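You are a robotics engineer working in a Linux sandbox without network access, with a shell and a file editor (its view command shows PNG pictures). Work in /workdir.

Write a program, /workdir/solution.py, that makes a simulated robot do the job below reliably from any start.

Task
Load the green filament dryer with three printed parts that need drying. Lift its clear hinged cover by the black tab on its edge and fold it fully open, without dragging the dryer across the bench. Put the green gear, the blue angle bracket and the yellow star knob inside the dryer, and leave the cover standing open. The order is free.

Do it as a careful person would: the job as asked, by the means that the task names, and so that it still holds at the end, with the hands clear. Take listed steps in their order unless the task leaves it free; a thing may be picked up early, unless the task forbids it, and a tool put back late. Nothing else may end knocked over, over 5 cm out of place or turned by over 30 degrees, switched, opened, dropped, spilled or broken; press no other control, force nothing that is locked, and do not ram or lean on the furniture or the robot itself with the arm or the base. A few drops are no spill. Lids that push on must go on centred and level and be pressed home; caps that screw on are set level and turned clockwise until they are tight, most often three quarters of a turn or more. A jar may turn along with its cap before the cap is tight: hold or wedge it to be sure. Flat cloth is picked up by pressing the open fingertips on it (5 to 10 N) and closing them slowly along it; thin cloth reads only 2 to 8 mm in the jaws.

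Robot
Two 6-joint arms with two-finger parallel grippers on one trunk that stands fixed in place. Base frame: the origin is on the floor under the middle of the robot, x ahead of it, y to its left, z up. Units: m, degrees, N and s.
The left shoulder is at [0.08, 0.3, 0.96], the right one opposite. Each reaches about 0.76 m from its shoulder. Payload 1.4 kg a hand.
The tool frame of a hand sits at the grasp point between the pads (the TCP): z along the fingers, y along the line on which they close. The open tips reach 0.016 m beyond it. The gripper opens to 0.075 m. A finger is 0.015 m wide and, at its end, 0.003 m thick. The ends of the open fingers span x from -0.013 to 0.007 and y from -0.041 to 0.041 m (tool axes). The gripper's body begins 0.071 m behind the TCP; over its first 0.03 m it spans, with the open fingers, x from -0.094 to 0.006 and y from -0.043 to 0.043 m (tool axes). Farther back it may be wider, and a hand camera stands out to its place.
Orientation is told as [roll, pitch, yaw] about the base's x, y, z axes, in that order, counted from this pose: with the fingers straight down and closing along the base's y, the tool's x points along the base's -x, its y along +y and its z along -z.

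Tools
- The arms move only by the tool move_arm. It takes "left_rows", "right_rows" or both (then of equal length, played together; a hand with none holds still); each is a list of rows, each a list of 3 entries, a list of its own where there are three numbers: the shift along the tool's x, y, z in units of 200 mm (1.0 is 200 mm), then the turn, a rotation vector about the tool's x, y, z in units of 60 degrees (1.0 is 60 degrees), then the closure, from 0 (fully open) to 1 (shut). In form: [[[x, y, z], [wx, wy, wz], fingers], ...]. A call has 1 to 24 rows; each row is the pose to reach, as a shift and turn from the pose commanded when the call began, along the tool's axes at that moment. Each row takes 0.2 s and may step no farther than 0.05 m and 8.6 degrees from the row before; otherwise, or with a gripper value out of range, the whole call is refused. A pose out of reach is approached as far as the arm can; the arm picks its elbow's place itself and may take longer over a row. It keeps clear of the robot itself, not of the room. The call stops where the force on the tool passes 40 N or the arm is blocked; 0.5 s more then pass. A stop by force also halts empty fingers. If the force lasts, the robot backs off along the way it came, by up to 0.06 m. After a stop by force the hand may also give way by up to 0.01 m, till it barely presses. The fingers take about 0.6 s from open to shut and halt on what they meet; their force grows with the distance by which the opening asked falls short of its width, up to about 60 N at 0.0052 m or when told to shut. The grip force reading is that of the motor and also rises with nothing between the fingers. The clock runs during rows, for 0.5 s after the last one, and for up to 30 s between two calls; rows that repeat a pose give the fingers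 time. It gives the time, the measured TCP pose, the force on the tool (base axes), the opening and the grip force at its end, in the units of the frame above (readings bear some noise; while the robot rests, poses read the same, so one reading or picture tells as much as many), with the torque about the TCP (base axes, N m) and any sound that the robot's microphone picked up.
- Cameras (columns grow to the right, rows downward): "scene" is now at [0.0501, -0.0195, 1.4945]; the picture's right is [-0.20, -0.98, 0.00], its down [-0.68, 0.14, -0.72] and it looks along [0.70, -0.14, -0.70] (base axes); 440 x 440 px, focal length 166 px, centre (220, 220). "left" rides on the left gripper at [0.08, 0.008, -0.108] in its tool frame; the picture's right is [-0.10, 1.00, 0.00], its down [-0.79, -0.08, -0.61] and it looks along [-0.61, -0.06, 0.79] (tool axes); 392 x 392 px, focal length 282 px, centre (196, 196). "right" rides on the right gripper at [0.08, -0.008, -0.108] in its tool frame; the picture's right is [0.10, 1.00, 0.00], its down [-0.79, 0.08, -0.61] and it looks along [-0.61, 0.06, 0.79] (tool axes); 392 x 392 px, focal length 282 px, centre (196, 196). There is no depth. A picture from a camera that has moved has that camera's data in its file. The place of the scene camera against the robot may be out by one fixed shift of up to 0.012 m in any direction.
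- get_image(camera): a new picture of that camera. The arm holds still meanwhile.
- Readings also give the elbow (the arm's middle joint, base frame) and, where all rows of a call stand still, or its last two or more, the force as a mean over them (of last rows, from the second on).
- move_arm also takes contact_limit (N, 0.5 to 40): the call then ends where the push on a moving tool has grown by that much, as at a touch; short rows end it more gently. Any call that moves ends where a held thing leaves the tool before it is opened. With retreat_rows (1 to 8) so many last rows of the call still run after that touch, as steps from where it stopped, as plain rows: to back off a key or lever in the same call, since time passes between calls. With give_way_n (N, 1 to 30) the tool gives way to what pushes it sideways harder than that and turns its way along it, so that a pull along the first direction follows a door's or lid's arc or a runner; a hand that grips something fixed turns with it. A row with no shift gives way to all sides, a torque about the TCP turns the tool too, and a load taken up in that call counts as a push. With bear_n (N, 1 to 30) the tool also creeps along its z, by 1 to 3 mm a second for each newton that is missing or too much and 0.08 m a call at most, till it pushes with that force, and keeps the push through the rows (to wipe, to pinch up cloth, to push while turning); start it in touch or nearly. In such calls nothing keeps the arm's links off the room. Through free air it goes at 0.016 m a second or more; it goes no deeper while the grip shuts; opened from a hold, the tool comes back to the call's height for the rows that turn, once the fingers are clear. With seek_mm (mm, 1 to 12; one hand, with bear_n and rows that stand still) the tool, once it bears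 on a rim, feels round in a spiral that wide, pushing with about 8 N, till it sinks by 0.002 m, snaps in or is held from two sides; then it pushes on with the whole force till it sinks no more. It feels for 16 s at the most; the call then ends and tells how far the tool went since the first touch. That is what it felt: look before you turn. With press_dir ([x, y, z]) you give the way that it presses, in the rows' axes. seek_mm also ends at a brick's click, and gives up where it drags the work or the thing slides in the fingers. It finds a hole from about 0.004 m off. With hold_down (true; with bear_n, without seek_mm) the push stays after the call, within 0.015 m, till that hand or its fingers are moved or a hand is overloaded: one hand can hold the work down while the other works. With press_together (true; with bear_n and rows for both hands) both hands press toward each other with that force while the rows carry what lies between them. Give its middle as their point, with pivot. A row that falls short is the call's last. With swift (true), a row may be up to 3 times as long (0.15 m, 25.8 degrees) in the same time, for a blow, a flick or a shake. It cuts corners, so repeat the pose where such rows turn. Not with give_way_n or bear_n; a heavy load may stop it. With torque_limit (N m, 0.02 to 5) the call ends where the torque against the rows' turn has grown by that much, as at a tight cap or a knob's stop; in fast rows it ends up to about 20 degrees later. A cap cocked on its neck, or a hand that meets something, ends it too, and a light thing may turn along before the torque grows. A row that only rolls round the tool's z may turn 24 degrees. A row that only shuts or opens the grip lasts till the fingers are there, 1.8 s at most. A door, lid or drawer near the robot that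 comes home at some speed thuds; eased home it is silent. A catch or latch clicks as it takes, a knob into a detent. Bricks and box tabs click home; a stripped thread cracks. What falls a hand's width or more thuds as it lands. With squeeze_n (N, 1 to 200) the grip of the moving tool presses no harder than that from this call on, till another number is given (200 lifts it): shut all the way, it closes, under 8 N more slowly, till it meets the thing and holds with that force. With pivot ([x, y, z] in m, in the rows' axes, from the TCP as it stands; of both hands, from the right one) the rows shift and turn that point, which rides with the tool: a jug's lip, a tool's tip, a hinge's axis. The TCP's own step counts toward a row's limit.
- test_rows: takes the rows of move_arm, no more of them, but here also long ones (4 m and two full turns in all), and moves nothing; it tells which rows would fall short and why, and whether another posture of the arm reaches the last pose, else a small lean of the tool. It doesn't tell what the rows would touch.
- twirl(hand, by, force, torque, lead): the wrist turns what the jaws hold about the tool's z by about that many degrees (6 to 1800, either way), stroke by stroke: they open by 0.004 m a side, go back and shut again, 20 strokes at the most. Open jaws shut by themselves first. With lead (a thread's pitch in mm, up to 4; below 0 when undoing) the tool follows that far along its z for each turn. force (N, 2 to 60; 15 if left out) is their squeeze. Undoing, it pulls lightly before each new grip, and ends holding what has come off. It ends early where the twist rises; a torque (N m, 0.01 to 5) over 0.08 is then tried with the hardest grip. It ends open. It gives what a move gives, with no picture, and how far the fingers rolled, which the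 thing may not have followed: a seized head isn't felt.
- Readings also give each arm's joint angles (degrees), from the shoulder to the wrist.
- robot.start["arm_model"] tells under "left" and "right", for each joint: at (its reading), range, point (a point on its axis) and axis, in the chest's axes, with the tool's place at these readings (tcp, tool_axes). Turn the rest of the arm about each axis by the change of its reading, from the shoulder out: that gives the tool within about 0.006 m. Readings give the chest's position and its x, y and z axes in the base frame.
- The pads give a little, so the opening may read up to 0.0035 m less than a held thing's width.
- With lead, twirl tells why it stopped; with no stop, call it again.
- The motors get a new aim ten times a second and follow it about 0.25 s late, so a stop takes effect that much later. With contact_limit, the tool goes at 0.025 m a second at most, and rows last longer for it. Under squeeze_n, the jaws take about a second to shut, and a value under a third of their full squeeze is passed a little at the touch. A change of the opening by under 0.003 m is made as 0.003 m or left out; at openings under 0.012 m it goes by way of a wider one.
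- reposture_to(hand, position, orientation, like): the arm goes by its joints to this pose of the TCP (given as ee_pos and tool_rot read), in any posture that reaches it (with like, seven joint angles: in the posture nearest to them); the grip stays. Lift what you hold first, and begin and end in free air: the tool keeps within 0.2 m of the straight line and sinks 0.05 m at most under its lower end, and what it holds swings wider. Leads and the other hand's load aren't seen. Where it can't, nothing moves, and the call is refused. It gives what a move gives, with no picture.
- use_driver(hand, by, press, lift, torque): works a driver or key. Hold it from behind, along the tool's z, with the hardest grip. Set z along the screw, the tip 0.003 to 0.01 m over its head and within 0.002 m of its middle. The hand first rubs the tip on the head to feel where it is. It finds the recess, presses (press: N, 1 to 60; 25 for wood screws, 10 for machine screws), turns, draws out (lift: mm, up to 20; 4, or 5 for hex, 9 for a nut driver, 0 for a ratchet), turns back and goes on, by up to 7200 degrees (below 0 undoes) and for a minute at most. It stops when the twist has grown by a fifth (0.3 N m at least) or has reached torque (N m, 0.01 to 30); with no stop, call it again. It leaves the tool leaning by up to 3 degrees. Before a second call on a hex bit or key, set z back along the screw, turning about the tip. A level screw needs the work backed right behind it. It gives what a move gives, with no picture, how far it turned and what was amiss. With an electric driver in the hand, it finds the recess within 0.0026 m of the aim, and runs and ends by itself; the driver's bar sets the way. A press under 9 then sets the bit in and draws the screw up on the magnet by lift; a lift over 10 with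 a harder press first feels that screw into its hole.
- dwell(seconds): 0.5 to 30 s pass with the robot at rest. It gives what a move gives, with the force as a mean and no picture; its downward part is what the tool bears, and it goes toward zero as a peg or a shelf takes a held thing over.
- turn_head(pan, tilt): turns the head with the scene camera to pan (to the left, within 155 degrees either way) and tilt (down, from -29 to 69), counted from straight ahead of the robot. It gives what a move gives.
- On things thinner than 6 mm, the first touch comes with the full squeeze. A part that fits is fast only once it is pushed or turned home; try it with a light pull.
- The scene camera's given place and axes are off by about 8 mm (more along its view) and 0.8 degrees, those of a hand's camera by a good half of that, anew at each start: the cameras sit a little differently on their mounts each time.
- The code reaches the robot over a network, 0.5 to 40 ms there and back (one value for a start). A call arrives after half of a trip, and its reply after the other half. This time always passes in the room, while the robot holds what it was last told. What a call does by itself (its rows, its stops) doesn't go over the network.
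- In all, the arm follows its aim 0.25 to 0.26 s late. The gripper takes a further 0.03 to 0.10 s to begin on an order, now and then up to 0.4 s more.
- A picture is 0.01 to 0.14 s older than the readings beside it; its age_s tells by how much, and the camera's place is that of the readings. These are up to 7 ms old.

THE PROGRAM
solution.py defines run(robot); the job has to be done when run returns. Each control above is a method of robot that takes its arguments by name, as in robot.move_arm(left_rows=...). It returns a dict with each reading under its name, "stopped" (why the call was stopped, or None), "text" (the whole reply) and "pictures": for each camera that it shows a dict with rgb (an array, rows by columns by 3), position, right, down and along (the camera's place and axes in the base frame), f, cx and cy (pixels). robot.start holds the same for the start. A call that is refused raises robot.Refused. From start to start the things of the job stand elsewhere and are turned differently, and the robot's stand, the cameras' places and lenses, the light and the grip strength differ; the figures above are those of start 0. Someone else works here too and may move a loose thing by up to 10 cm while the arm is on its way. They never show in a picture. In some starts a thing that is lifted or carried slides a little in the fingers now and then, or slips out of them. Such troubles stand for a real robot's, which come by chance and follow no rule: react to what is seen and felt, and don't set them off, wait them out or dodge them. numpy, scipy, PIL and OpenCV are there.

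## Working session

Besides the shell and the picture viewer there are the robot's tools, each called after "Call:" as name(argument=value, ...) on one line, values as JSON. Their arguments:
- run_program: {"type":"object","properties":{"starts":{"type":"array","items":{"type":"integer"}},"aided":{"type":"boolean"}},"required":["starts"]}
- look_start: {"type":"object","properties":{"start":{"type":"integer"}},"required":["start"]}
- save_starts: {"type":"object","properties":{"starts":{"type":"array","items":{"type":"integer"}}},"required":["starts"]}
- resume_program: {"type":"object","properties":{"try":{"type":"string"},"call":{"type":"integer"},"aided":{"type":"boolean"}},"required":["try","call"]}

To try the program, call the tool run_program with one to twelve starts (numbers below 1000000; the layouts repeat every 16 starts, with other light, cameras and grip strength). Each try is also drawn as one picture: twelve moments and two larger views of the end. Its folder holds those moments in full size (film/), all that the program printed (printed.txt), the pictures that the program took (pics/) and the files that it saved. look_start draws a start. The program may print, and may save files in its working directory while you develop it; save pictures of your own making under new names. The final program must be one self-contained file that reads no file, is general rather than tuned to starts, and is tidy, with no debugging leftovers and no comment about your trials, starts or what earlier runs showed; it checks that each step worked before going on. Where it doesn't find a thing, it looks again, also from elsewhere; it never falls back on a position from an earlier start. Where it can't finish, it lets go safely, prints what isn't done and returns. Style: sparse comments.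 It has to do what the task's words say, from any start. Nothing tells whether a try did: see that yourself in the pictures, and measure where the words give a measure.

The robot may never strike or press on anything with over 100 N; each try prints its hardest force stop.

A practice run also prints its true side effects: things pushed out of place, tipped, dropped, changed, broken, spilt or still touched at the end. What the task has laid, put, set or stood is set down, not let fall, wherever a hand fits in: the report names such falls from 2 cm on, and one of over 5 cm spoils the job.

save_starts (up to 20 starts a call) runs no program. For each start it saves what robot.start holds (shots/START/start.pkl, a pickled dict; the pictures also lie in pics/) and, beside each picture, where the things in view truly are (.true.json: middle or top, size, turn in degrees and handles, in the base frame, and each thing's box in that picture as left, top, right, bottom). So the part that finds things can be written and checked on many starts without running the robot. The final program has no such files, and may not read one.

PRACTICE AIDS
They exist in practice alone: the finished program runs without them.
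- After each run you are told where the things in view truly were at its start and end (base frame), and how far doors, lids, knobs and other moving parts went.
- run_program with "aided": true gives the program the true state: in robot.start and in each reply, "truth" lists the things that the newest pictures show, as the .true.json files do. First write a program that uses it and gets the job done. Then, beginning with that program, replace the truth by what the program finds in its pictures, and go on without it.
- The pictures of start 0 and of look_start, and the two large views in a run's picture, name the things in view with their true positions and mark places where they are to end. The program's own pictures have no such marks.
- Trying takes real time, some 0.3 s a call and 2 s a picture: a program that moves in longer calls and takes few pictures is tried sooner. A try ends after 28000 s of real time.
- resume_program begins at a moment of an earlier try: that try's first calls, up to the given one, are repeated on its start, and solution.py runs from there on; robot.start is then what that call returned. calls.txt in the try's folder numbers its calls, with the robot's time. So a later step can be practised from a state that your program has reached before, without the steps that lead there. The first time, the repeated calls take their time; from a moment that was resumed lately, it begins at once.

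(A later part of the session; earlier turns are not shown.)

```bash
cd /workdir; cat src/a_arm.py src/b_sight.py
```

```text
"""Open the filament dryer by its tab and put the gear, the bracket and the knob in."""
import re
from collections import namedtuple
from itertools import product, takewhile

import cv2
import numpy as np
from scipy.spatial.transform import Rotation

UP = np.array([0.0, 0.0, 1.0])
TOOL_DOWN = np.diag([-1.0, 1.0, -1.0])
JOINT_SPRING = np.array([80.0, 80.0, 80.0, 10.0, 10.0, 10.0])  # N m per radian
BENCH = 0.85


class Failed(Exception):
    pass


def vec(*values):
    return np.array(values, float)


def turn(axes, *degrees):
    angles = degrees if len(axes) > 1 else degrees[0]
    return Rotation.from_euler(axes, angles, degrees=True).as_matrix()


def rotvec(R):
    return Rotation.from_matrix(R).as_rotvec()


def spin(w):
    return Rotation.from_rotvec(w).as_matrix()


def wrap(degrees, period=360.0):
    return (degrees + period / 2) % period - period / 2


def aim(yaw, lean, side=0.0):
    """Tool axes: fingers down, tipped away from the camera by lean, heading yaw."""
    return turn("xyz", side, -lean, yaw) @ TOOL_DOWN


class Pose:
    def __init__(self, p, R=None):
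        self.p = np.array(p, float)
        self.R = np.eye(3) if R is None else R

    def __matmul__(self, other):
        return Pose(self.p + self.R @ other.p, self.R @ other.R)

    def __call__(self, points):
        return np.asarray(points, float) @ self.R.T + self.p

    def inv(self):
        return Pose(-self.R.T @ self.p, self.R.T)

    def shifted(self, d):
        return Pose(self.p + d, self.R)

    def yaw(self):
        return np.degrees(np.arctan2(self.R[1, 0], self.R[0, 0]))

    def gap_to(self, other):
        return np.linalg.norm(other.p - self.p), np.degrees(np.linalg.norm(rotvec(self.R.T @ other.R)))


def holding(point, place, R):
    """The tool pose with axes R that puts the tool's point at place."""
    return Pose(place - R @ point, R)


def line(a, b, step=0.03, angle=7.0):
    d, w = a.gap_to(b)
    n = int(max(1, np.ceil(d / step), np.ceil(w / angle)))
    axis = rotvec(a.R.T @ b.R)
    return [Pose(a.p + (b.p - a.p) * k / n, a.R @ spin(axis * k / n)) for k in range(1, n + 1)]


class Chain:
    """An arm as heading, three pitches, a side swing and a roll (degrees)."""

    def __init__(self, model, chest):
        at, limit = np.array(model["at"]), np.array(model["range"])
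        point, axis = np.array(model["point"]), np.array(model["axis"])
        self.base = np.array(chest) + vec(point[0, 0], point[0, 1], point[1, 2])
        self.out = np.linalg.norm((point[1] - point[0])[:2])
        wrist = point[5] + axis[5] * ((point[6] - point[5]) @ axis[5])
        links = np.diff([point[1], point[3], point[4], wrist], axis=0)
        self.length = np.linalg.norm(links, axis=1)
        self.tcp = np.array(model["tool_axes"]) @ (model["tcp"] - wrist) * vec(1, 0, 1)
        bend = np.degrees(np.arccos(links[0] @ links[1] / self.length[0] / self.length[1]))
        self.low = vec(-140, limit[1, 0], 0, limit[4, 0] + at[3] - bend, -85, -108)
        self.high = vec(140, limit[1, 1], limit[3, 1] - at[3] + bend, limit[4, 1] + at[3] - bend, 85, 108)

    def joints(self, pose):
        """For a pose beyond reach, the arm stretched out toward it."""
        w = pose.p - pose.R @ self.tcp - self.base
        heading = np.degrees(np.arctan2(w[1], w[0]))
        M = turn("z", -heading) @ pose.R @ TOOL_DOWN
        pitch = np.pi + np.arctan2(M[0, 2], M[2, 2])
        swing, roll = np.arcsin(np.clip(-M[1, 2], -1, 1)), np.arctan2(M[1, 0], M[1, 1])
        a, b, c = self.length
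        r, z = np.hypot(w[0], w[1]) - self.out - c * np.sin(pitch), w[2] - c * np.cos(pitch)
        elbow = np.arccos(np.clip((r * r + z * z - a * a - b * b) / (2 * a * b), -1, 1))
        shoulder = np.arctan2(r, z) - np.arctan2(b * np.sin(elbow), a + b * np.cos(elbow))
        return vec(heading, *np.degrees([shoulder, elbow, pitch - shoulder - elbow, swing, roll]))

    def slack(self, pose):
        """Degrees left to the nearest joint limit; a nearly straight elbow counts as one."""
        q = self.joints(pose)
        return min((q - self.low - vec(0, 0, 12, 0, 0, 0)).min(), (self.high - q).min())

    def frames(self, q):
        Z = turn("z", q[0])
        pitch = np.radians(np.cumsum(q[1:4]))
        links = self.length[:, None] * np.c_[np.sin(pitch), 0 * pitch, np.cos(pitch)]
        points = self.base + np.cumsum(np.r_[[[0, 0, 0], [self.out, 0, 0]], links], axis=0) @ Z.T
        link = Z @ turn("y", q[1:4].sum() - 180)
        R = link @ turn("x", q[4]) @ turn("z", q[5]) @ TOOL_DOWN
        axes = np.array([UP, Z[:, 1], Z[:, 1], Z[:, 1], link[:, 0], -R[:, 2]])
        return Pose(points[4] + R @ self.tcp, R), points[[0, 1, 2, 3, 4, 4]], axes

    def pose(self, q):
        return self.frames(q)[0]

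    def jacobian(self, q, point):
        pose, points, axes = self.frames(q)
        return np.cross(axes, pose(point) - points).T

    def loaded(self, pose, point, force):
        """The aim at which the springy joints exert force at the tool's point, held at pose."""
        q = self.joints(pose)
        return self.pose(q + np.degrees(self.jacobian(q, point).T @ force / JOINT_SPRING))

    def sweep(self, a, b, step=0.035, angle=7.5):
        """Poses from a to b with all joints turning evenly."""
        qa, qb = self.joints(a), self.joints(b)
        fine = [self.pose(q) for q in np.linspace(qa, qb, 7)]
        d, w = np.max([u.gap_to(v) for u, v in zip(fine, fine[1:])], axis=0) * 6
        n = int(max(1, np.ceil(d / step), np.ceil(w / angle)))
        return [self.pose(q) for q in np.linspace(qa, qb, n + 1)[1:]]


def block(low, high, bevel=0.0):
    """Corners of a box given in mm, with rounded edges."""
    corners = np.array(np.meshgrid(*zip(low, high))).reshape(3, -1).T
    out = np.sign(corners - corners.mean(0))
    bulges = [vec(*d) / np.linalg.norm(d) for d in np.ndindex(2, 2, 2) if any(d)]
    return np.unique(np.concatenate([corners + bevel * out * (d - 1) for d in bulges]), axis=0) / 1000


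def drum(radius, low, high, x=0.0, y=0.0):
    """Rims of an upright cylinder given in mm."""
    a = np.radians(np.arange(0, 360, 15))
    return np.concatenate([np.c_[x + radius * np.cos(a), y + radius * np.sin(a), z + 0 * a] for z in (low, high)]) / 1000


def key(y, z):
    """A round key on an upright panel."""
    return drum(11, -3, -3)[:, ::-1] + vec(0, y, z) / 1000


def sample(image, pixels):
    u, v = pixels.reshape(-1, pixels.shape[-2], 2).astype(np.float32).transpose(2, 0, 1)
    return cv2.remap(image, u, v, cv2.INTER_LINEAR, borderMode=cv2.BORDER_REPLICATE).reshape(pixels.shape[:-1])


class View:
    """A picture with its camera, and layers in which a thing stands out by about 1."""

    def __init__(self, picture):
        axes = np.array([picture["right"], picture["down"], picture["along"]]).T
        self.pose = Pose(picture["position"], spin(rotvec(axes)))
        self.f, self.centre = picture["f"], vec(picture["cx"], picture["cy"]) - 0.5
        self.rgb = picture["rgb"]
        r, g, b = cv2.GaussianBlur(self.rgb.astype(np.float32), (0, 0), 0.7).transpose(2, 0, 1)
        level = np.maximum(np.maximum(r, g), b) + 20
        self.layers = {
            "light": 2 * np.log(r + g + b + 45),
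            "dark": -2 * np.log(r + g + b + 45),
            "olive": np.clip((g - r) / cv2.GaussianBlur(level, (0, 0), 12), -0.25, 0.25) * 6,
            "red": np.clip((r - g) / level, 0, 1) * 2,
            "green": np.minimum(g - r, 1.5 * (g - b)) / level * 2.2,
            "blue": (b - np.maximum(r, g)) / level * 2,
            "yellow": (np.minimum(r, g) - b - np.abs(r - g) / 2) / level * 3.5,
        }
        self.free = np.pad(np.ones(np.array(r.shape) - 4, np.float32), 2)

    def project(self, points):
        local = (points - self.pose.p) @ self.pose.R
        return self.centre + self.f * local[..., :2] / np.maximum(local[..., 2:], 0.01)

    def at_height(self, pixel, z):
        ray = self.pose.R @ np.append((pixel - self.centre) / self.f, 1)
        return self.pose.p + ray * (z - self.pose.p[2]) / min(ray[2], -1e-3)

    def spots(self, layer, level, z, smallest, largest):
        """Places at height z of the patches that stand out in a layer and are that wide, the clearest first."""
        image = self.layers[layer]
        count, labels, stats, middles = cv2.connectedComponentsWithStats(np.uint8(image * self.free > level))
        found = []
        for k in range(1, count):
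            place = self.at_height(middles[k], z)
            depth = (place - self.pose.p) @ self.pose.R[:, 2]
            width = np.sqrt(stats[k, cv2.CC_STAT_AREA]) * depth / self.f
            if smallest < width < largest and 0.2 < place[0] < 0.9 and abs(place[1]) < 0.8:
                found.append((image[labels == k].mean() * np.sqrt(width), place))
        return [place for _, place in sorted(found, key=lambda item: -item[0])[:6]]

    def mask(self, pieces, grow=0):
        mask = np.zeros(self.free.shape, np.uint8)
        for piece in pieces:
            hull = cv2.convexHull(np.round(self.project(piece) * 8).astype(np.int32))
            cv2.fillConvexPoly(mask, hull, 1, shift=3)
        return cv2.dilate(mask, np.ones((2 * grow + 1,) * 2, np.uint8)) > 0

    def likeness(self, layer, level, pieces, window):
        """Correlation, within a window, of what stands out in a layer with the pieces' silhouette."""
        window = window & (self.free > 0)
        inside, shown = self.mask(pieces)[window], np.clip(self.layers[layer][window] / level, 0.45, 1.1)
        if inside.sum() < 8 or inside.all() or shown.std() < 0.01:
            return 0.0
        return np.corrcoef(inside, shown)[0, 1]

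    def outline(self, pieces, pose, count):
        """Points on the outline of a set of convex pieces, with the outward directions in the picture."""
        hulls = []
        for piece in pieces:
            pixels = self.project(pose(piece))
            order = cv2.convexHull(pixels.astype(np.float32), returnPoints=False)[:, 0]
            side = np.roll(pixels[order], -1, 0) - pixels[order]
            length = np.linalg.norm(side, axis=1) + 1e-9
            hulls.append((piece[order], pixels[order], length, side[:, ::-1] * (1, -1) / length[:, None]))
        step = sum(hull[2].sum() for hull in hulls) / count
        points, normals = [], []
        for hull in hulls:
            corners, _, length, normal = hull
            along = np.interp(np.arange(step / 2, length.sum(), step), np.r_[0, length.cumsum()], range(len(length) + 1))
            k, share = along.astype(int), along[:, None] % 1
            point = corners[k] * (1 - share) + np.roll(corners, -1, 0)[k] * share
            beyond = self.project(pose(point)) + normal[k]
            keep = np.ones(len(k), bool)
            for other in hulls:
                if other is not hull:
                    keep &= ((beyond[:, None] - other[1]) * other[3]).sum(2).max(1) > 0
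            points.append(point[keep])
            normals.append(normal[k][keep])
        return np.concatenate(points), np.concatenate(normals)

    def contrast(self, layer, pixels, normals, width):
        """How much the layer drops outward across each outline point."""
        inner, outer = pixels - width * normals, pixels + width * normals
        drop = sample(self.layers[layer], inner) - sample(self.layers[layer], outer)
        return drop * sample(self.free, inner) * sample(self.free, outer)

    def search(self, marks, pose, spread):
        """The pose within the spread (m and radians) whose outlines fit best, by narrowing random draws."""
        draw = np.random.default_rng(0)
        mean, root = np.zeros(6), np.eye(6)
        for share in (1.0, 1.0, 0.7, 0.7, 0.5, 0.35, 0.25, 0.2):
            x = mean + draw.standard_normal((1500, 6)) @ root.T
            turns, score = spin(x[:, 3:] * spread[3:]) @ pose.R, -0.002 * (x * x).sum(1)
            for layer, pieces, count in marks:
                points, normals = self.outline(pieces, nudged(pose, mean * spread), count / 2)
                pixels = self.project(points @ turns.transpose(0, 2, 1) + (pose.p + x[:, :3] * spread[:3])[:, None])
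                width = max(1.2, share * np.clip(pixels[0].std(0).max() / 2, 2, 8))
                drops = np.clip(self.contrast(layer, pixels, normals, width), -0.3, 1)
                score += 2 * drops.sum(1) / sum(mark[2] for mark in marks)
            best = x[np.argsort(-score)[:30]]
            mean = np.average(best, 0, 1 / np.arange(2, 32))
            root = np.linalg.cholesky(1.5 * (best - mean).T @ (best - mean) / 30 + 0.05 * root @ root.T)
        return nudged(pose, mean * spread)

    def edges(self, marks, pose, reach):
        """Outline points with their outward directions, the edge found near each, and its clearness."""
        found = []
        offsets = np.arange(-reach, reach + 0.1, 0.25)[:, None]
        for layer, pieces, count in marks:
            points, normals = self.outline(pieces, pose, count)
            pixels = self.project(pose(points))
            drop = self.contrast(layer, pixels + offsets[..., None] * normals, normals, 1.2)
            peak = (drop * (1 - 0.5 * (offsets / reach) ** 2)).argmax(0)
            top = np.maximum(drop[peak, range(len(peak))], 1e-6)
            near = np.maximum(drop - 0.7 * top, 0) * (np.abs(offsets - offsets[peak, 0]) < 2) + 1e-9
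            edge = pixels + normals * np.average(offsets + 0 * near, 0, near)[:, None]
            found.append((points, normals, edge, np.clip(top * 4 - 0.3, 0, 1), sample(self.free, pixels)))
        return [np.concatenate(column) for column in zip(*found)]

    def refine(self, marks, pose, guess, spread):
        for reach in (6, 4, 3, 2.5, 2.5, 2.5):
            points, normals, edge, clear, seen = self.edges(marks, pose, reach)
            for _ in range(2):
                trials = [nudged(pose, d) for d in np.r_[[np.zeros(6)], 1e-5 * np.eye(6)]]
                miss = np.array([((self.project(t(points)) - edge) * normals).sum(1) for t in trials])
                slope = (miss[1:] - miss[0]) * 1e5 * spread[:, None]
                weight = 0.3 * clear / (1 + (3 * miss[0] / reach) ** 2) ** 2
                off = np.r_[pose.p - guess.p, rotvec(pose.R @ guess.R.T)] / spread
                step = np.linalg.solve(slope * weight @ slope.T + np.eye(6), slope * weight @ miss[0] + off)
                pose = nudged(pose, -step * spread)
        return pose, (clear * (np.abs(miss[0]) < 1.2)).sum() / max(seen.sum(), 0.45 * len(seen))

    def fit(self, marks, guess, shift, tilt=0.0, heading=0.0, searches=(1.0, 0.4)):
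        """The pose near the guess that lays the marks' outlines on the picture, and the share that fits."""
        spread = np.r_[np.ones(3) * shift, np.radians([tilt, tilt, heading])] + 1e-7
        starts = [guess] + [self.search(marks, guess, spread * scale) for scale in searches]
        return max((self.refine(marks, start, guess, spread) for start in starts), key=lambda found: found[1])


def best_fit(guesses, marks, least, *spread):
    """The best pose that fits near any of the guesses, each in its view; None if under the least share of it fits."""
    fits = [view.fit(marks, guess, *spread, searches=[1]) for view, guess in guesses]
    pose, share = max(fits, key=lambda fit: fit[1], default=(None, 0))
    return pose if share > least else None


def on_bench(pose, point=0 * UP):
    """The pose stood upright on the bench, its point kept in place as seen from above."""
    upright = holding(point, pose(point), turn("z", pose.yaw()))
    return Pose([*upright.p[:2], BENCH], upright.R)


def nudged(pose, x):
    return Pose(pose.p + x[:3], spin(x[3:]) @ pose.R)
```

```bash
cd /workdir; cat src/c_models.py src/d_hand.py
```

```text
# Finger sections in mm: height along the tool's z, front and back edge in x, thickness.
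FINGER = np.array([(16, 5.5, -7, 3), (8, 5.5, -13, 5), (-8, 5.5, -25, 8), (-25, 5.5, -45, 15), (-42, 5.5, -94, 22),
                   (-62, 6, -94, 23)])
OPEN = 0.075

# The dryer's frame sits under the middle of its front face, x to the back; the cover's on the hinge.
BODY = [block((0, -125, 2.7), (44, 125, 70), 5.5), block((44, -125, 2.7), (304, 125, 70), 3)]
DISPLAY = block((-1, -32.6, 20.3), (-1, 49, 39.1))
SWITCH = block((-9.1, 83.4, 15), (-1.8, 98.6, 44.7))
DRYER_MARKS = [("olive", BODY, 200), ("light", [DISPLAY], 80), ("red", [SWITCH], 40)]
DRYER_BOXES = [((0, -125, 0), (57, 125, 70)), ((293, -125, 0), (310, 125, 75)), ((0, 112, 0), (304, 125, 70)),
               ((0, -125, 0), (304, -112, 70)), ((-18, -100, 0), (0, -68, 46)), ((-11, 81, 0), (0, 101, 47))]
HINGE = vec(0.304, 0, 0.070)
TAB = block((-284.5, -28, 8.7), (-259, 28, 17), 2)
COVER_BOXES = [((-260, -125, 0), (0, 125, 53)), ((-286, -29, 8), (-260, 29, 18))]
ON_CATCH, FULLY_OPEN = 2.5, 98.0  # degrees; a cover that has not clicked shut lies on its catch
WELL_FLOOR, DECK = 0.030, 0.070

# The dryer's neighbours on the bench, which the hands have to keep clear of.
START_KEY, LABEL = key(-60, 55), block((-1, -204, 91), (-1, -126, 127))
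ENGRAVER_MARKS = [("dark", [block((2, -217, 0), (45, 217, 131), 4)], 160), ("green", [START_KEY], 20),
                  ("red", [key(-110, 55), block((-9, 172, 40), (-2, 188, 70))], 40), ("yellow", [LABEL], 40)]
ENGRAVER_BOXES = [((-2, -222, 0), (50, 222, 134)), ((40, -222, 0), (420, 222, 146)), ((-12, 168, 0), (0, 195, 72)),
                  ((-8, -125, 0), (0, -45, 70)), ((50, -65, 0), (72, 65, 182))]
SPOOL = [drum(99, 61, 64), drum(85, 3, 61), drum(99, 0, 3)]
SPOOL_MARKS = [("dark", SPOOL[:1], 80), ("dark", SPOOL, 120)]


def fingers(gap):
    pieces = []
    for side in (1, -1):
        rings = [vec([front, 0, z], [back, 0, z], [front, thick, z], [back, 3, z]) for z, front, back, thick in FINGER]
        rings = [(ring / 1000 + (0, gap / 2, 0)) * (1, side, 1) for ring in rings]
        pieces += [np.r_[a, b] for a, b in zip(rings, rings[1:])]
    return pieces


def hand_balls(gap):
    """Balls on the hand's surface, as x, y, z and radius in its tool frame."""
    balls = [(x, y, z, 0) for x in np.linspace(-94, 6, 8) for y in (-43, -22, 0, 22, 43) for z in (-64, -100)]
    balls += [(-44, 0, -115, 32), (-44, 0, -170, 72), (5, 0, -125, 18), (40, 0, -125, 18)]
    balls += [(77, 7, -118, 21), (77, -7, -118, 21)]
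    for z in np.linspace(16, -62, 11):
        front, back, thick = (np.interp(-z, -FINGER[:, 0], FINGER[:, k]) for k in (1, 2, 3))
        for share in np.linspace(0, 1, int((front - back) / 14) + 2):
            x, y = front + share * (back - front), 500 * gap + thick + share * (3 - thick)
            balls += [(x, y, z, 0), (x, -y, z, 0)]
    return np.array(balls) / 1000


def cover(angle):
    return Pose(HINGE, turn("y", angle))


class Solid:
    """A box in a frame, given in mm, with its upright edges rounded by a radius."""

    def __init__(self, frame, low, high, radius=0.0):
        self.local = (frame @ Pose(np.add(low, high) / 2000)).inv()
        self.half, self.radius = np.subtract(high, low) / 2000, radius / 1000

    @classmethod
    def round(cls, place, radius, height):
        return cls(Pose(place), (-radius, -radius, 0), (radius, radius, height), radius)

    def distance(self, points):
        out = np.abs(self.local(points)) - self.half
        flat, above = out[..., :2] + self.radius, out[..., 2]
        beside = np.linalg.norm(np.maximum(flat, 0), axis=-1) + np.minimum(flat.max(-1), 0) - self.radius
        return np.hypot(np.maximum(beside, 0), np.maximum(above, 0)) + np.minimum(np.maximum(beside, above), 0)


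class Grip:
    """Where the fingers close (mm), along which heading (None for any), on what width, how low, and at what cost."""

    def __init__(self, point, heading, width, floor, cost=0.0):
        self.point, self.width, self.floor = vec(*point) / 1000, width / 1000, floor / 1000
        self.heading, self.cost, self.opening = heading, cost, min(self.width + 0.021, OPEN)


class Lie:
    """One way in which a part can rest, centred on its support, with the grips that it then offers."""

    def __init__(self, pieces, R, period, grips, uncoloured=()):
        corners = np.concatenate([*pieces, *uncoloured]) @ R.T
        low, high = corners.min(0), corners.max(0)
        frame = Pose(-vec(*(low + high)[:2] / 2, low[2]), R)
        self.pieces, self.period = [frame(piece) for piece in pieces], period
        self.grips = grips
        for grip in grips:
            grip.point = frame(grip.point)
        self.corners = corners + frame.p
        self.radius, self.height = np.linalg.norm(self.corners[:, :2], axis=1).max(), high[2] - low[2]


class Part:
    """A printed part: its colour layer and level, its width, its lies, and how it was last seen."""

    def __init__(self, name, layer, level, width, lies):
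        self.name, self.layer, self.level, self.width, self.lies = name, layer, level, width, lies
        self.lie, self.pose = lies[0], None

    def solid(self):
        return Solid.round(self.pose.p, 1000 * self.lie.radius, 1000 * self.lie.height)


def printed_parts():
    flat = np.eye(3)
    gear = [drum(27, 0, 8), drum(8, 8, 16)]
    bracket = [block((-18, -18, 0), (18, 18, 4)), block((-18, -18, 0), (-14, 18, 36))]
    lobes = [drum(5.5, 0, 10.5, 12 * np.cos(a), 12 * np.sin(a)) for a in np.radians(range(0, 360, 72))]
    knob, screw = lobes + [drum(12.5, 0, 10.5), drum(7, 10.5, 17.5)], [drum(3, 17.5, 35)]
    return [
        Part("green gear", "green", 0.6, 0.045, [
            Lie(gear, flat, 20, [Grip((0, 0, 12), None, 16, 8), Grip((0, 0, 5), None, 56, 1, 1.5)])]),
        Part("blue angle bracket", "blue", 0.4, 0.034, [
            Lie(bracket, flat, 360, [Grip((-16, 0, 21), 0, 4, 10), Grip((-16, 0, 18), 90, 36, 9, 0.5),
                                     Grip((-16, 0, 27), 90, 36, 9, 1), *[Grip((-16, y, 26), 0, 4, 10, 0.7) for y in (-11, 11)]]),
            Lie(bracket, turn("x", 90), 360, [Grip((-16, 0, 24), 0, 4, 9), Grip((6, 0, 2), 90, 4, 9)]),
            Lie(bracket, turn("y", 135), 180, [Grip((-16, 0, 2), 90, 36, 4)])]),
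        Part("yellow star knob", "yellow", 0.9, 0.028, [
            Lie(knob, flat, 72, [Grip((0, 0, 28), None, 6, 21), Grip((0, 0, 6), None, 34, 1, 1.5)], screw),
            *[Lie(knob, turn("y", tilt), 360, [Grip((0, 0, 5), 90, 33, 4)], screw) for tilt in (90, 115)]]),
    ]


class Hand:
    """An arm driven in true places: its joint readings are corrected by their estimated offsets."""

    def __init__(self, robot, side):
        self.robot, self.side, self.other = robot, side, None
        self.sign = 1 if side == "left" else -1
        self.chain = Chain(robot.start["arm_model"][side], robot.start["chest position"])
        self.parked = Pose([0.20, self.sign * 0.52, 1.05], aim(self.sign * 45, 25))
        self.offsets = np.zeros(6)
        self.closure = 0.0
        self.read(robot.start)
        self.command = self.reading
        view = View(robot.start["pictures"][side])
        self.mount = self.told_mount = self.reading.inv() @ view.pose
        self.backdrop, self.calibrated = view.rgb, False

    def read(self, reply):
        key = self.side + "_"
        self.reading = Pose(reply[key + "ee_pos"], turn("xyz", *reply[key + "tool_rot"]) @ TOOL_DOWN)
        self.gap, self.squeeze = reply[key + "finger_gap"], reply[key + "grasp_force"]

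    def corrected(self, pose, way=1):
        q = self.chain.joints(pose)
        return self.chain.pose(q + way * self.offsets) @ self.chain.pose(q).inv() @ pose

    @property
    def pose(self):
        return self.corrected(self.reading)

    @property
    def aim(self):
        return self.corrected(self.command)

    def slack(self, pose):
        return min(self.chain.slack(pose), self.chain.slack(self.corrected(pose, -1)))

    def heading_to(self, place):
        x, y, _ = place - self.chain.base
        return np.degrees(np.arctan2(y, x))

    def raised(self, pose, height):
        """The pose so much higher, its fingers tipped outward as far as the arm needs to reach it."""
        axis = turn("z", self.heading_to(pose.p))[:, 1]
        for tip in range(0, 25 if height > 0 else 1, 4):
            higher = Pose(pose.p + height * UP, spin(-np.radians(tip) * axis) @ pose.R)
            if self.chain.slack(higher) > 8:
                break
        return higher

    def rows(self, poses):
        steps = [self.command.inv() @ pose for pose in poses]
        return [[(step.p / 0.2).tolist(), (np.degrees(rotvec(step.R)) / 60).tolist(), self.closure] for step in steps]

    def follow(self, poses, **options):
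        return play({self: poses}, **options)

    def straight(self, goal, step=0.03, **options):
        return self.follow(line(self.aim, goal, step), **options)

    def swing(self, goal):
        return self.follow(self.chain.sweep(self.aim, goal) + [goal])

    def shift(self, goal, step=0.012, **options):
        """Go straight to the goal, aiming off by as much as the arm now trails its aim."""
        aim, pose = self.aim, self.pose
        return self.straight(Pose(goal.p + aim.p - pose.p, aim.R @ pose.R.T @ goal.R), step, **options)

    def settle(self, goal, within=0.002, tries=4):
        for _ in range(tries):
            distance, angle = self.pose.gap_to(goal)
            if distance < within and angle < 1.5:
                break
            if not self.shift(goal):
                return False
        return True

    def grip(self, gap, **options):
        self.closure = float(np.clip(1 - gap / OPEN, 0, 1))
        return self.follow([self.aim] * 2, **options)

    def calibrate(self, picture):
        """Find where the camera sits from the open fingers, which stay dark in every picture."""
        self.backdrop = np.maximum(self.backdrop, picture["rgb"])
        view = View(dict(picture, rgb=self.backdrop))
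        view.pose = self.told_mount
        view.free[int(0.62 * len(view.free)):] = 0
        ends = [piece for piece in fingers(OPEN) if piece[:, 2].min() > -0.03]
        tool, share = view.fit([("dark", ends, 300)], Pose([0, 0, 0]), 0.005, 0.5, 0.5)
        if share > 0.6:
            self.mount = tool.inv() @ self.told_mount
        self.calibrated = share > 0.75

    def look(self):
        picture = self.robot.get_image(camera=self.side)["pictures"][self.side]
        if not self.calibrated and self.gap > 0.074:
            self.calibrate(picture)
        view = View(picture)
        self.reading = view.pose @ self.told_mount.inv()
        view.pose = self.pose @ self.mount
        view.free[view.mask([self.pose(piece) for piece in fingers(self.gap)], 3)] = 0
        view.free[int(0.72 * len(view.free)):] = 0
        return view


def play(paths, **options):
    """Move the hands through their poses together; False if the robot was stopped or fell short."""
    paths = {hand: [hand.corrected(pose, -1) for pose in poses] for hand, poses in paths.items()}
    for hand, poses in paths.items():
        paths[hand] = [step for a, b in zip([hand.command] + poses, poses) for step in line(a, b, 0.048, 8.4)]
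    count = max(len(poses) for poses in paths.values())
    for first in range(0, count, 24):
        parts = {hand: (poses + poses[-1:] * count)[first:min(first + 24, count)] for hand, poses in paths.items()}
        reply = hand.robot.move_arm(**{hand.side + "_rows": hand.rows(part) for hand, part in parts.items()}, **options)
        # A call ends at a row that is out of reach, and that arm is then told to stay; a stop tells both to stay.
        short = {key.split()[0]: int(re.search(r"\d+", text)[0]) for key, text in reply.items() if "out of reach" in key}
        for each in (hand, hand.other):
            each.read(reply)
            if reply["stopped"] or each.side in short:
                each.command = each.reading
            elif each in parts:
                each.command = parts[each][:min(short.values(), default=24)][-1]
        if reply["stopped"] or short:
            return False
    return True


class Survey:
    """Kalman estimate of the dryer's place on the bench and of both arms' joint offsets."""

    def __init__(self, hands, dryer, shift, heading):
        self.hands = hands
        self.state = np.r_[np.zeros(12), dryer.p[:2], dryer.yaw()]
        self.prior = np.diag(np.r_[[1.2, 1.2, 0.8, 1.5, 1.6, 2.5] * 2, shift, shift, heading] ** 2)
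        self.cov = self.prior.copy()
        for k, hand in enumerate(hands):
            hand.offsets = self.state[6 * k:6 * k + 6]

    @staticmethod
    def place(state):
        return Pose([state[12], state[13], BENCH], turn("z", state[14]))

    @property
    def dryer(self):
        return self.place(self.state)

    def moved_to(self, dryer):
        self.state[12:] = *dryer.p[:2], dryer.yaw()
        self.cov[12:], self.cov[:, 12:] = 0, 0
        self.cov[12:, 12:] = np.diag(vec(0.02, 0.02, 3) ** 2)

    def update(self, hand, seen):
        """Take in the dryer's pose as this hand sees it, doubting what was known as far as it disagrees."""
        q, k = hand.chain.joints(hand.reading), 6 * self.hands.index(hand)
        measured = seen.inv() @ hand.pose

        def miss(state):
            tool = self.place(state).inv() @ hand.chain.pose(q + state[k:k + 6])
            return np.r_[(measured.p - tool.p) / 0.002, np.degrees(rotvec(measured.R @ tool.R.T)) / 0.5]

        error = miss(self.state)
        slope = np.array([error - miss(self.state + d) for d in 1e-4 * np.eye(15)]).T * 1e4
        while error @ (inverse := np.linalg.inv(slope @ self.cov @ slope.T + np.eye(6))) @ error > 30:
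            self.cov += self.prior / 4
        gain = self.cov @ slope.T @ inverse
        self.state += gain @ error
        self.cov -= gain @ slope @ self.cov
```

```bash
cd /workdir; cat src/e_room.py src/f_cover.py
```

```text
class Room:
    """What is known of the bench, and how the hands get about above it."""

    def __init__(self, robot):
        self.robot = robot
        self.hands = left, right = Hand(robot, "left"), Hand(robot, "right")
        left.other, right.other = right, left
        self.parts = printed_parts()
        self.survey = self.engraver = self.spool = None
        self.angle = 0.0
        self.has_head = "head pan, tilt" in robot.start
        self.overhead = self.has_head or robot.start["pictures"]["scene"]["along"][2] < -0.65

    @property
    def dryer(self):
        return self.survey.dryer

    def in_well(self, place, margin=0.0):
        x, y, _ = self.dryer.inv()(place)
        return 0.057 + margin < x < 0.293 - margin and abs(y) < 0.112 - margin

    def solids(self, without=None):
        found = [Solid(self.dryer, *box) for box in DRYER_BOXES]
        found += [Solid(self.dryer @ cover(self.angle), *box) for box in COVER_BOXES]
        if self.engraver:
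            found += [Solid(self.engraver, *box) for box in ENGRAVER_BOXES]
        if self.spool:
            found.append(Solid.round(self.spool.p, 102, 66))
        return found + [part.solid() for part in self.parts if part.pose and part is not without]

    def clearance(self, poses, balls, without=None):
        """The free space round the balls at each pose; what is near the fingertips may come down to the ground."""
        points, radius = np.array([pose(balls[:, :3]) for pose in poses]), balls[:, 3]
        free = np.min([solid.distance(points) for solid in self.solids(without)], axis=0) - radius
        floor = Solid(self.dryer, (0, -125, 0), (304, 125, 1000 * WELL_FLOOR)).distance(points)
        ground = np.minimum(floor, points[..., 2] - BENCH - 0.008) - radius
        return np.minimum(free.min(1), ground[:, balls[:, 2] < -0.05].min(1))

    def route(self, hand, a, b, balls, without=None):
        """Poses from a to b that keep the balls clear, with no more of a detour than need be; None if there are none."""
        ends = self.clearance([a, b], balls, without).min()
        best, most = None, min(0.004, ends - 0.002)
        for back, top in product((0, 0.07), np.arange(min(a.p[2], b.p[2]), max(a.p[2], b.p[2], BENCH + 0.26), 0.025)):
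            up, over = (hand.raised(pose, max(top - pose.p[2], 0)) for pose in (a, b))
            middle = hand.chain.sweep(up, over, 0.01)
            via = [up, middle[len(middle) // 2].shifted(vec(-back, 0, 0)), over]
            if min(hand.chain.slack(pose) for pose in via) < -5:
                continue

            def poses(step):
                across = hand.chain.sweep(*via[:2], step, 220 * step) + hand.chain.sweep(*via[1:], step, 220 * step)
                return line(a, up, step) + across + line(over, b, min(step, 0.02))

            free = self.clearance(poses(0.012), balls, without).min()
            if free > most:
                best, most = poses(0.035), free
            if free >= min(0.018, ends - 0.002):
                break
        return best

    def travel(self, hand, goal, gap=OPEN):
        path = self.route(hand, hand.aim, goal, hand_balls(gap))
        if path is None:
            raise Failed("there is no clear way for the hand")
        if not hand.follow(path):
            raise Failed("the hand was stopped on its way")

    def park(self, hand):
        if hand.aim.gap_to(hand.parked)[0] > 0.02:
            self.travel(hand, hand.parked)

    def swing_both(self, goal_of):
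        play({hand: hand.chain.sweep(hand.aim, goal_of(hand)) for hand in self.hands})

    def both_look(self, x, y, z, yaw, lean):
        """Pictures of both hands, from this pose of the left one and from its mirror image."""
        self.swing_both(lambda hand: Pose([x, hand.sign * y, z], aim(hand.sign * yaw, lean)))
        return [hand.look() for hand in self.hands]

    def start(self):
        """Raise the hands, let their cameras see the fingers against the wall, and get them out of view."""
        play({hand: [hand.raised(hand.aim, 0.11)] for hand in self.hands})
        self.both_look(0.27, 0.38, 1.12, 0, 60)
        self.swing_both(lambda hand: hand.parked)

    def find_dryer(self, view, shift, tilt):
        """Gives what sets the view's camera right by where the dryer shows, or None if it does not show."""
        guesses = [Pose(spot - SWITCH.mean(0)) for spot in view.spots("red", 0.8, BENCH + 0.03, 0.008, 0.035)]
        guesses += [self.dryer] if self.survey else []
        seen = best_fit([(view, guess) for guess in guesses], DRYER_MARKS, 0.6, shift, tilt, 10)
        if not seen:
            return None
        if not self.survey:
            self.survey = Survey(self.hands, seen, shift, tilt)
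        elif np.any(np.array(self.dryer.gap_to(on_bench(seen))) > (0.045, 5)):
            self.survey.moved_to(seen)
        return self.dryer @ seen.inv()

    def find_engraver(self, views):
        guesses = [(view, Pose(spot - mark.mean(0)))
                   for view, (layer, level, mark) in product(views, (("green", 0.45, START_KEY), ("yellow", 0.9, LABEL)))
                   for spot in view.spots(layer, level, BENCH + mark[:, 2].mean(), 0.006, 0.06)[:3]]
        seen = best_fit(guesses, ENGRAVER_MARKS, 0.53, vec(0.012, 0.012, 0.008), 1, 2)
        self.engraver = on_bench(seen, vec(0, 0.2, 0.05)) if seen else self.engraver

    def find_spool(self, views):
        """Its middle lies behind the band of filament that shows between the flanges."""
        guesses = []
        for view in views:
            for spot in view.spots("red", 0.7, BENCH + 0.025, 0.025, 0.14)[:3]:
                away = (spot - view.pose.p) * vec(1, 1, 0)
                guesses.append((view, Pose(spot + 0.07 * away / np.linalg.norm(away) - 0.025 * UP)))
        seen = best_fit(guesses, SPOOL_MARKS, 0.53, vec(0.018, 0.018, 0.008), 1, 0)
        self.spool = on_bench(seen) if seen else self.spool

    def scene_views(self):
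        """A picture by the scene camera that shows the dryer, with the head turned if need be."""
        for pan in (None, 0, 30, -30) if self.has_head else (None,):
            if pan is not None:
                self.robot.turn_head(pan=pan, tilt=45)
            view = View(self.robot.get_image(camera="scene")["pictures"]["scene"])
            correction = self.find_dryer(view, 0.014, 0.8)
            if correction:
                view.pose = correction @ view.pose
                return [view]
        return []

    def hand_views(self):
        """Pictures by each hand that finds the dryer: of that with its cover, and of the bench on the hand's side."""
        pairs = zip(self.both_look(0.25, 0.25, 1.08, -27, 45), self.both_look(0.21, 0.31, 1.06, 6, 38))
        self.swing_both(lambda hand: hand.parked)
        views = []
        for pair in pairs:
            correction = self.find_dryer(pair[0], 0.02, 2.5)
            for view in pair if correction else ():
                view.pose = correction @ view.pose
                views.append(view)
        return views

    def overview(self):
        """Pictures of the whole bench; the hands' come first where the scene camera has to look past the arms."""
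        for hand in self.hands:
            self.park(hand)
        views = []
        for look in (self.scene_views, self.hand_views)[::1 if self.overhead else -1]:
            new = look()
            self.find_engraver(new)
            self.find_spool(new)
            views += new
            if views and self.engraver and self.spool:
                break
        if not views:
            raise Failed("the dryer is not to be seen")
        return views

    def sight_dryer(self, hand, point=UP * 0, shift=0.012):
        """The shut dryer's pose, placed so that its point lies where this hand sees it."""
        view = hand.look()
        fits = {angle: view.fit(DRYER_MARKS + [("dark", [cover(angle)(TAB)], 80)], self.dryer, shift, 2.5, 2.5)
                for angle in (0, ON_CATCH)}
        self.angle = max(fits, key=lambda angle: fits[angle][1] + 0.03 * (angle == self.angle))
        seen, share = fits[self.angle]
        in_tool = hand.pose.inv() @ seen
        if share < 0.48:
            raise Failed("the dryer is not where it was")
        self.survey.update(hand, seen)
        return self.dryer.shifted((hand.pose @ in_tool)(point) - self.dryer(point))

    def face_dryer(self, hand):
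        """Show this hand's camera the dryer's front, which tells how far the arm is from its readings."""
        poses = [self.dryer @ Pose([-0.05, hand.sign * y, 0.13], aim(-hand.sign * yaw, 38))
                 for y, yaw in ((0.02, 0), (0.05, 10), (0.08, 20), (0.12, 30))]
        self.travel(hand, max(poses, key=lambda pose: min(hand.slack(pose), 25)))
        self.sight_dryer(hand, shift=0.02)


PINCH = vec(-0.003, 0, 0.008)  # tool point that holds the tab
CORNER = vec(0.004, 0, 0.015)  # lowest corner of a leaning hand's fingertips
TIP = vec(0, 0, 0.016)
TAB_SIDE, TAB_FACE = vec(-0.277, 0, 0.015), vec(-0.274, 0, 0.0087)
TAB_WIDTH = 0.056
COVER_JOB = "opening the cover"
MOST_LAG = 0.102  # an arm that trails its aim by more is stopped as blocked


class Cover:
    """Opens the cover: one hand holds the dryer down while the other works the tab."""

    def __init__(self, room):
        self.room, self.dryer = room, room.dryer
        top = room.dryer(cover(FULLY_OPEN)(TAB_FACE))
        self.puller, self.holder = sorted(room.hands, key=lambda hand: np.linalg.norm(top - hand.chain.base))
        self.bearing = None

    def angle_of(self, place, on_cover):
        """The cover's angle at which its point comes nearest to a place."""
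        x, _, z = self.dryer.inv()(place) - HINGE
        return np.degrees(np.arctan2(z, -x) - np.arctan2(on_cover[2], -on_cover[0]))

    def on_tab(self, angle):
        lean = np.interp(angle, [0, 15, 30, 60, 82], [42, 45, 60, 88, 106])
        return holding(PINCH, self.dryer(cover(angle)(TAB_SIDE)), self.dryer.R @ aim(0, lean))

    def behind_tab(self, angle, distance=0.0):
        """Shut fingertips before the tab's underside, pointing away from the shoulder for the longest reach."""
        place = self.dryer(cover(angle)(TAB_FACE - distance * UP))
        return holding(TIP, place, aim(self.puller.heading_to(place), np.interp(angle, [50, 82], [80, 104])))

    def pressing(self, force):
        """Press on the dryer's top, and forward against the other hand's pull."""
        way = self.dryer.R @ vec(0.4, -0.1 * self.holder.sign, -1)
        rest = self.holder.corrected(self.bearing)
        aims = (self.holder.chain.loaded(rest, CORNER, f * way) for f in np.arange(force, 0, -0.5))
        return next(pose for pose in aims if rest.gap_to(pose)[0] < MOST_LAG)

    def pulling(self, rest, force):
        """Pull up, and the more toward the robot, where the arm is stiffer, the harder the pull."""
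        for back in np.arange(0.45, 0.9, 0.05):
            pose = self.puller.chain.loaded(rest, PINCH, self.dryer.R @ vec(-back, 0.1 * self.puller.sign, 1) * force)
            if rest.gap_to(pose)[0] < MOST_LAG:
                return pose
        return None

    def hold_down(self):
        """Steep enough for the fingertips to grip, and rolled so that the hand's wide side clears the cover."""
        hand, room = self.holder, self.room
        spot = vec(0.016, hand.sign * 0.100, DECK)
        R = aim(-hand.sign * 15, 37, -hand.sign * 9) @ turn("z", -hand.sign * 57)
        room.face_dryer(hand)
        hand.swing(room.dryer @ holding(CORNER, spot + vec(-0.04, 0, 0.045), R))
        dryer = room.sight_dryer(hand, spot)
        hand.closure = 1.0
        hand.swing(dryer @ holding(CORNER, spot + 0.03 * UP, R))
        hand.settle(dryer @ holding(CORNER, spot + 0.012 * UP, R), 0.004)
        hand.shift(dryer @ holding(CORNER, spot - 0.004 * UP, R), 0.005)
        self.bearing = hand.command
        hand.straight(self.pressing(4), 0.006)
        if abs(dryer.inv()(hand.pose(CORNER))[2] - DECK) > 0.012:
            raise Failed("the holding hand missed the dryer's top")

    def take_tab(self):
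        hand, room, tab = self.puller, self.room, cover(0)(TAB_SIDE)
        room.face_dryer(hand)
        self.dryer = room.dryer
        hand.swing(self.on_tab(room.angle).shifted(self.dryer.R @ vec(-0.030, 0, 0.018)))
        for away in (vec(-0.012, 0, 0.007), vec(0, 0, 0)):
            self.dryer = room.sight_dryer(hand, tab)
            hand.settle(self.on_tab(room.angle).shifted(self.dryer.R @ away))
        hand.grip(0, squeeze_n=45)
        if not self.has_tab():
            raise Failed("the fingers missed the tab")
        self.dryer = self.dryer.shifted(hand.pose(PINCH) - self.dryer(cover(room.angle)(TAB_SIDE)))

    def has_tab(self):
        return abs(self.puller.gap - TAB_WIDTH) < 0.005

    def track(self):
        self.room.angle = max(self.angle_of(self.puller.pose(PINCH), TAB_SIDE), 0)

    def unlatch(self):
        """Pull and press ever harder until the catch lets go."""
        hand, rest = self.puller, self.puller.aim
        for force in range(8, 40, 2):
            pull, press = self.pulling(rest, force), self.pressing(force - 2)
            went = pull and play({hand: line(hand.aim, pull, 0.01), self.holder: line(self.holder.aim, press, 0.015)})
            if not self.has_tab():
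                raise Failed("the tab slipped from the fingers")
            if self.angle_of(hand.pose(PINCH), TAB_SIDE) > self.room.angle + 3.2:
                return self.track()
            if not went:
                break
        raise Failed("the cover's catch did not let go")

    def swing_up(self):
        hand = self.puller
        arc = [self.on_tab(angle) for angle in np.arange(self.room.angle + 2, FULLY_OPEN - 1, 2)]
        arc = list(takewhile(lambda pose: hand.slack(pose) > 4, arc))
        play({hand: line(hand.aim, arc[0], 0.015), self.holder: line(self.holder.aim, self.pressing(8), 0.015)}, squeeze_n=25)
        hand.follow(arc[1:] + arc[-1:] * 3)
        hand.straight(hand.aim.shifted((hand.pose.p - hand.aim.p) * vec(0, 1, 1)))
        self.track()
        if not self.has_tab() or self.room.angle < 75:
            raise Failed("the cover did not come up")

    def stays_short(self):
        """Let go of the tab, and feel whether it is still there or the cover has leaned back on its stop."""
        self.puller.grip(OPEN)
        if self.room.angle < FULLY_OPEN - 3:
            self.room.robot.dwell(seconds=1)
            self.puller.grip(0, squeeze_n=10)
            if self.has_tab():
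                self.puller.grip(OPEN)
                return True
        self.room.angle = FULLY_OPEN
        return False

    def fold_back(self):
        """Push the tab on, to just short of the stop, with the shut fingertips."""
        hand, angle = self.puller, self.room.angle
        hand.grip(0, squeeze_n=25)
        if hand.gap > 0.01:
            raise Failed("the cover came along with the fingers")
        hand.straight(self.behind_tab(angle, 0.03), 0.015)
        hand.settle(self.behind_tab(angle, 0.01), 0.003)
        arc = [self.behind_tab(a) for a in np.arange(angle, FULLY_OPEN - 1, 1.0)]
        hand.follow(list(takewhile(lambda pose: hand.slack(pose) > -4, arc)) or [hand.aim])
        self.room.angle = FULLY_OPEN

    def back_off(self, hand):
        """Upward first, so that the fingers do not drag what they overhang."""
        back = vec(-0.055, 0, 0.012 if hand.aim.p[2] > BENCH + 0.2 else 0.045)
        hand.straight(hand.aim.shifted(0.012 * UP), 0.01)
        hand.straight(hand.aim.shifted(self.dryer.R @ back), 0.015)

    def withdraw(self):
        """Ease off any push or pull, open the fingers and back both hands away."""
        for hand in (self.puller, self.holder):
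            if hand.aim.gap_to(hand.pose)[0] > 0.015:
                hand.straight(hand.pose, 0.012)
            if hand is self.puller and hand.gap > 0.03:
                hand.grip(OPEN)
            if hand.aim.p[0] > 0.3:
                self.back_off(hand)
            hand.closure = 0.0

    def lift(self):
        self.hold_down()
        self.take_tab()
        self.unlatch()
        self.swing_up()
        if self.stays_short():
            self.back_off(self.puller)
            self.fold_back()

    def push(self):
        """Finish a cover that has stuck part of the way up."""
        self.room.angle -= 3
        self.room.travel(self.puller, self.behind_tab(self.room.angle, 0.06))
        self.fold_back()


def cover_angle(room, views):
    """How far the cover stands open, by where on its arc the tab shows; as last known if it does not show."""
    arc = np.array([room.dryer(cover(angle)(TAB_SIDE)) for angle in range(99)])
    for (guess, low, high), view in product(((FULLY_OPEN, 91, 98), (80, 62, 90), (68, 62, 90), (0, 0, 3)), views):
        seen, share = view.fit([("dark", [TAB], 80)], room.dryer @ cover(guess), 0.004 + guess / 16000, 0.3, 0.3, [1])
        angle = np.linalg.norm(view.project(arc) - view.project(seen(TAB_SIDE)), axis=1).argmin()
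        if share > 0.7 and low <= angle <= high:
            return guess if guess in (0, FULLY_OPEN) else angle
    return room.angle


def open_cover(room):
    """Returns views of the bench with the cover standing open."""
    trouble = "it does not stay open"
    for attempt in range(5):
        views = room.overview()
        room.angle = cover_angle(room, views)
        if room.angle == FULLY_OPEN:
            return views
        if attempt < 4:
            job = Cover(room)
            try:
                job.push() if room.angle > 15 else job.lift()
            except Failed as reason:
                trouble = reason
            job.withdraw()
    raise Failed(f"the cover is not open: {trouble}")
```

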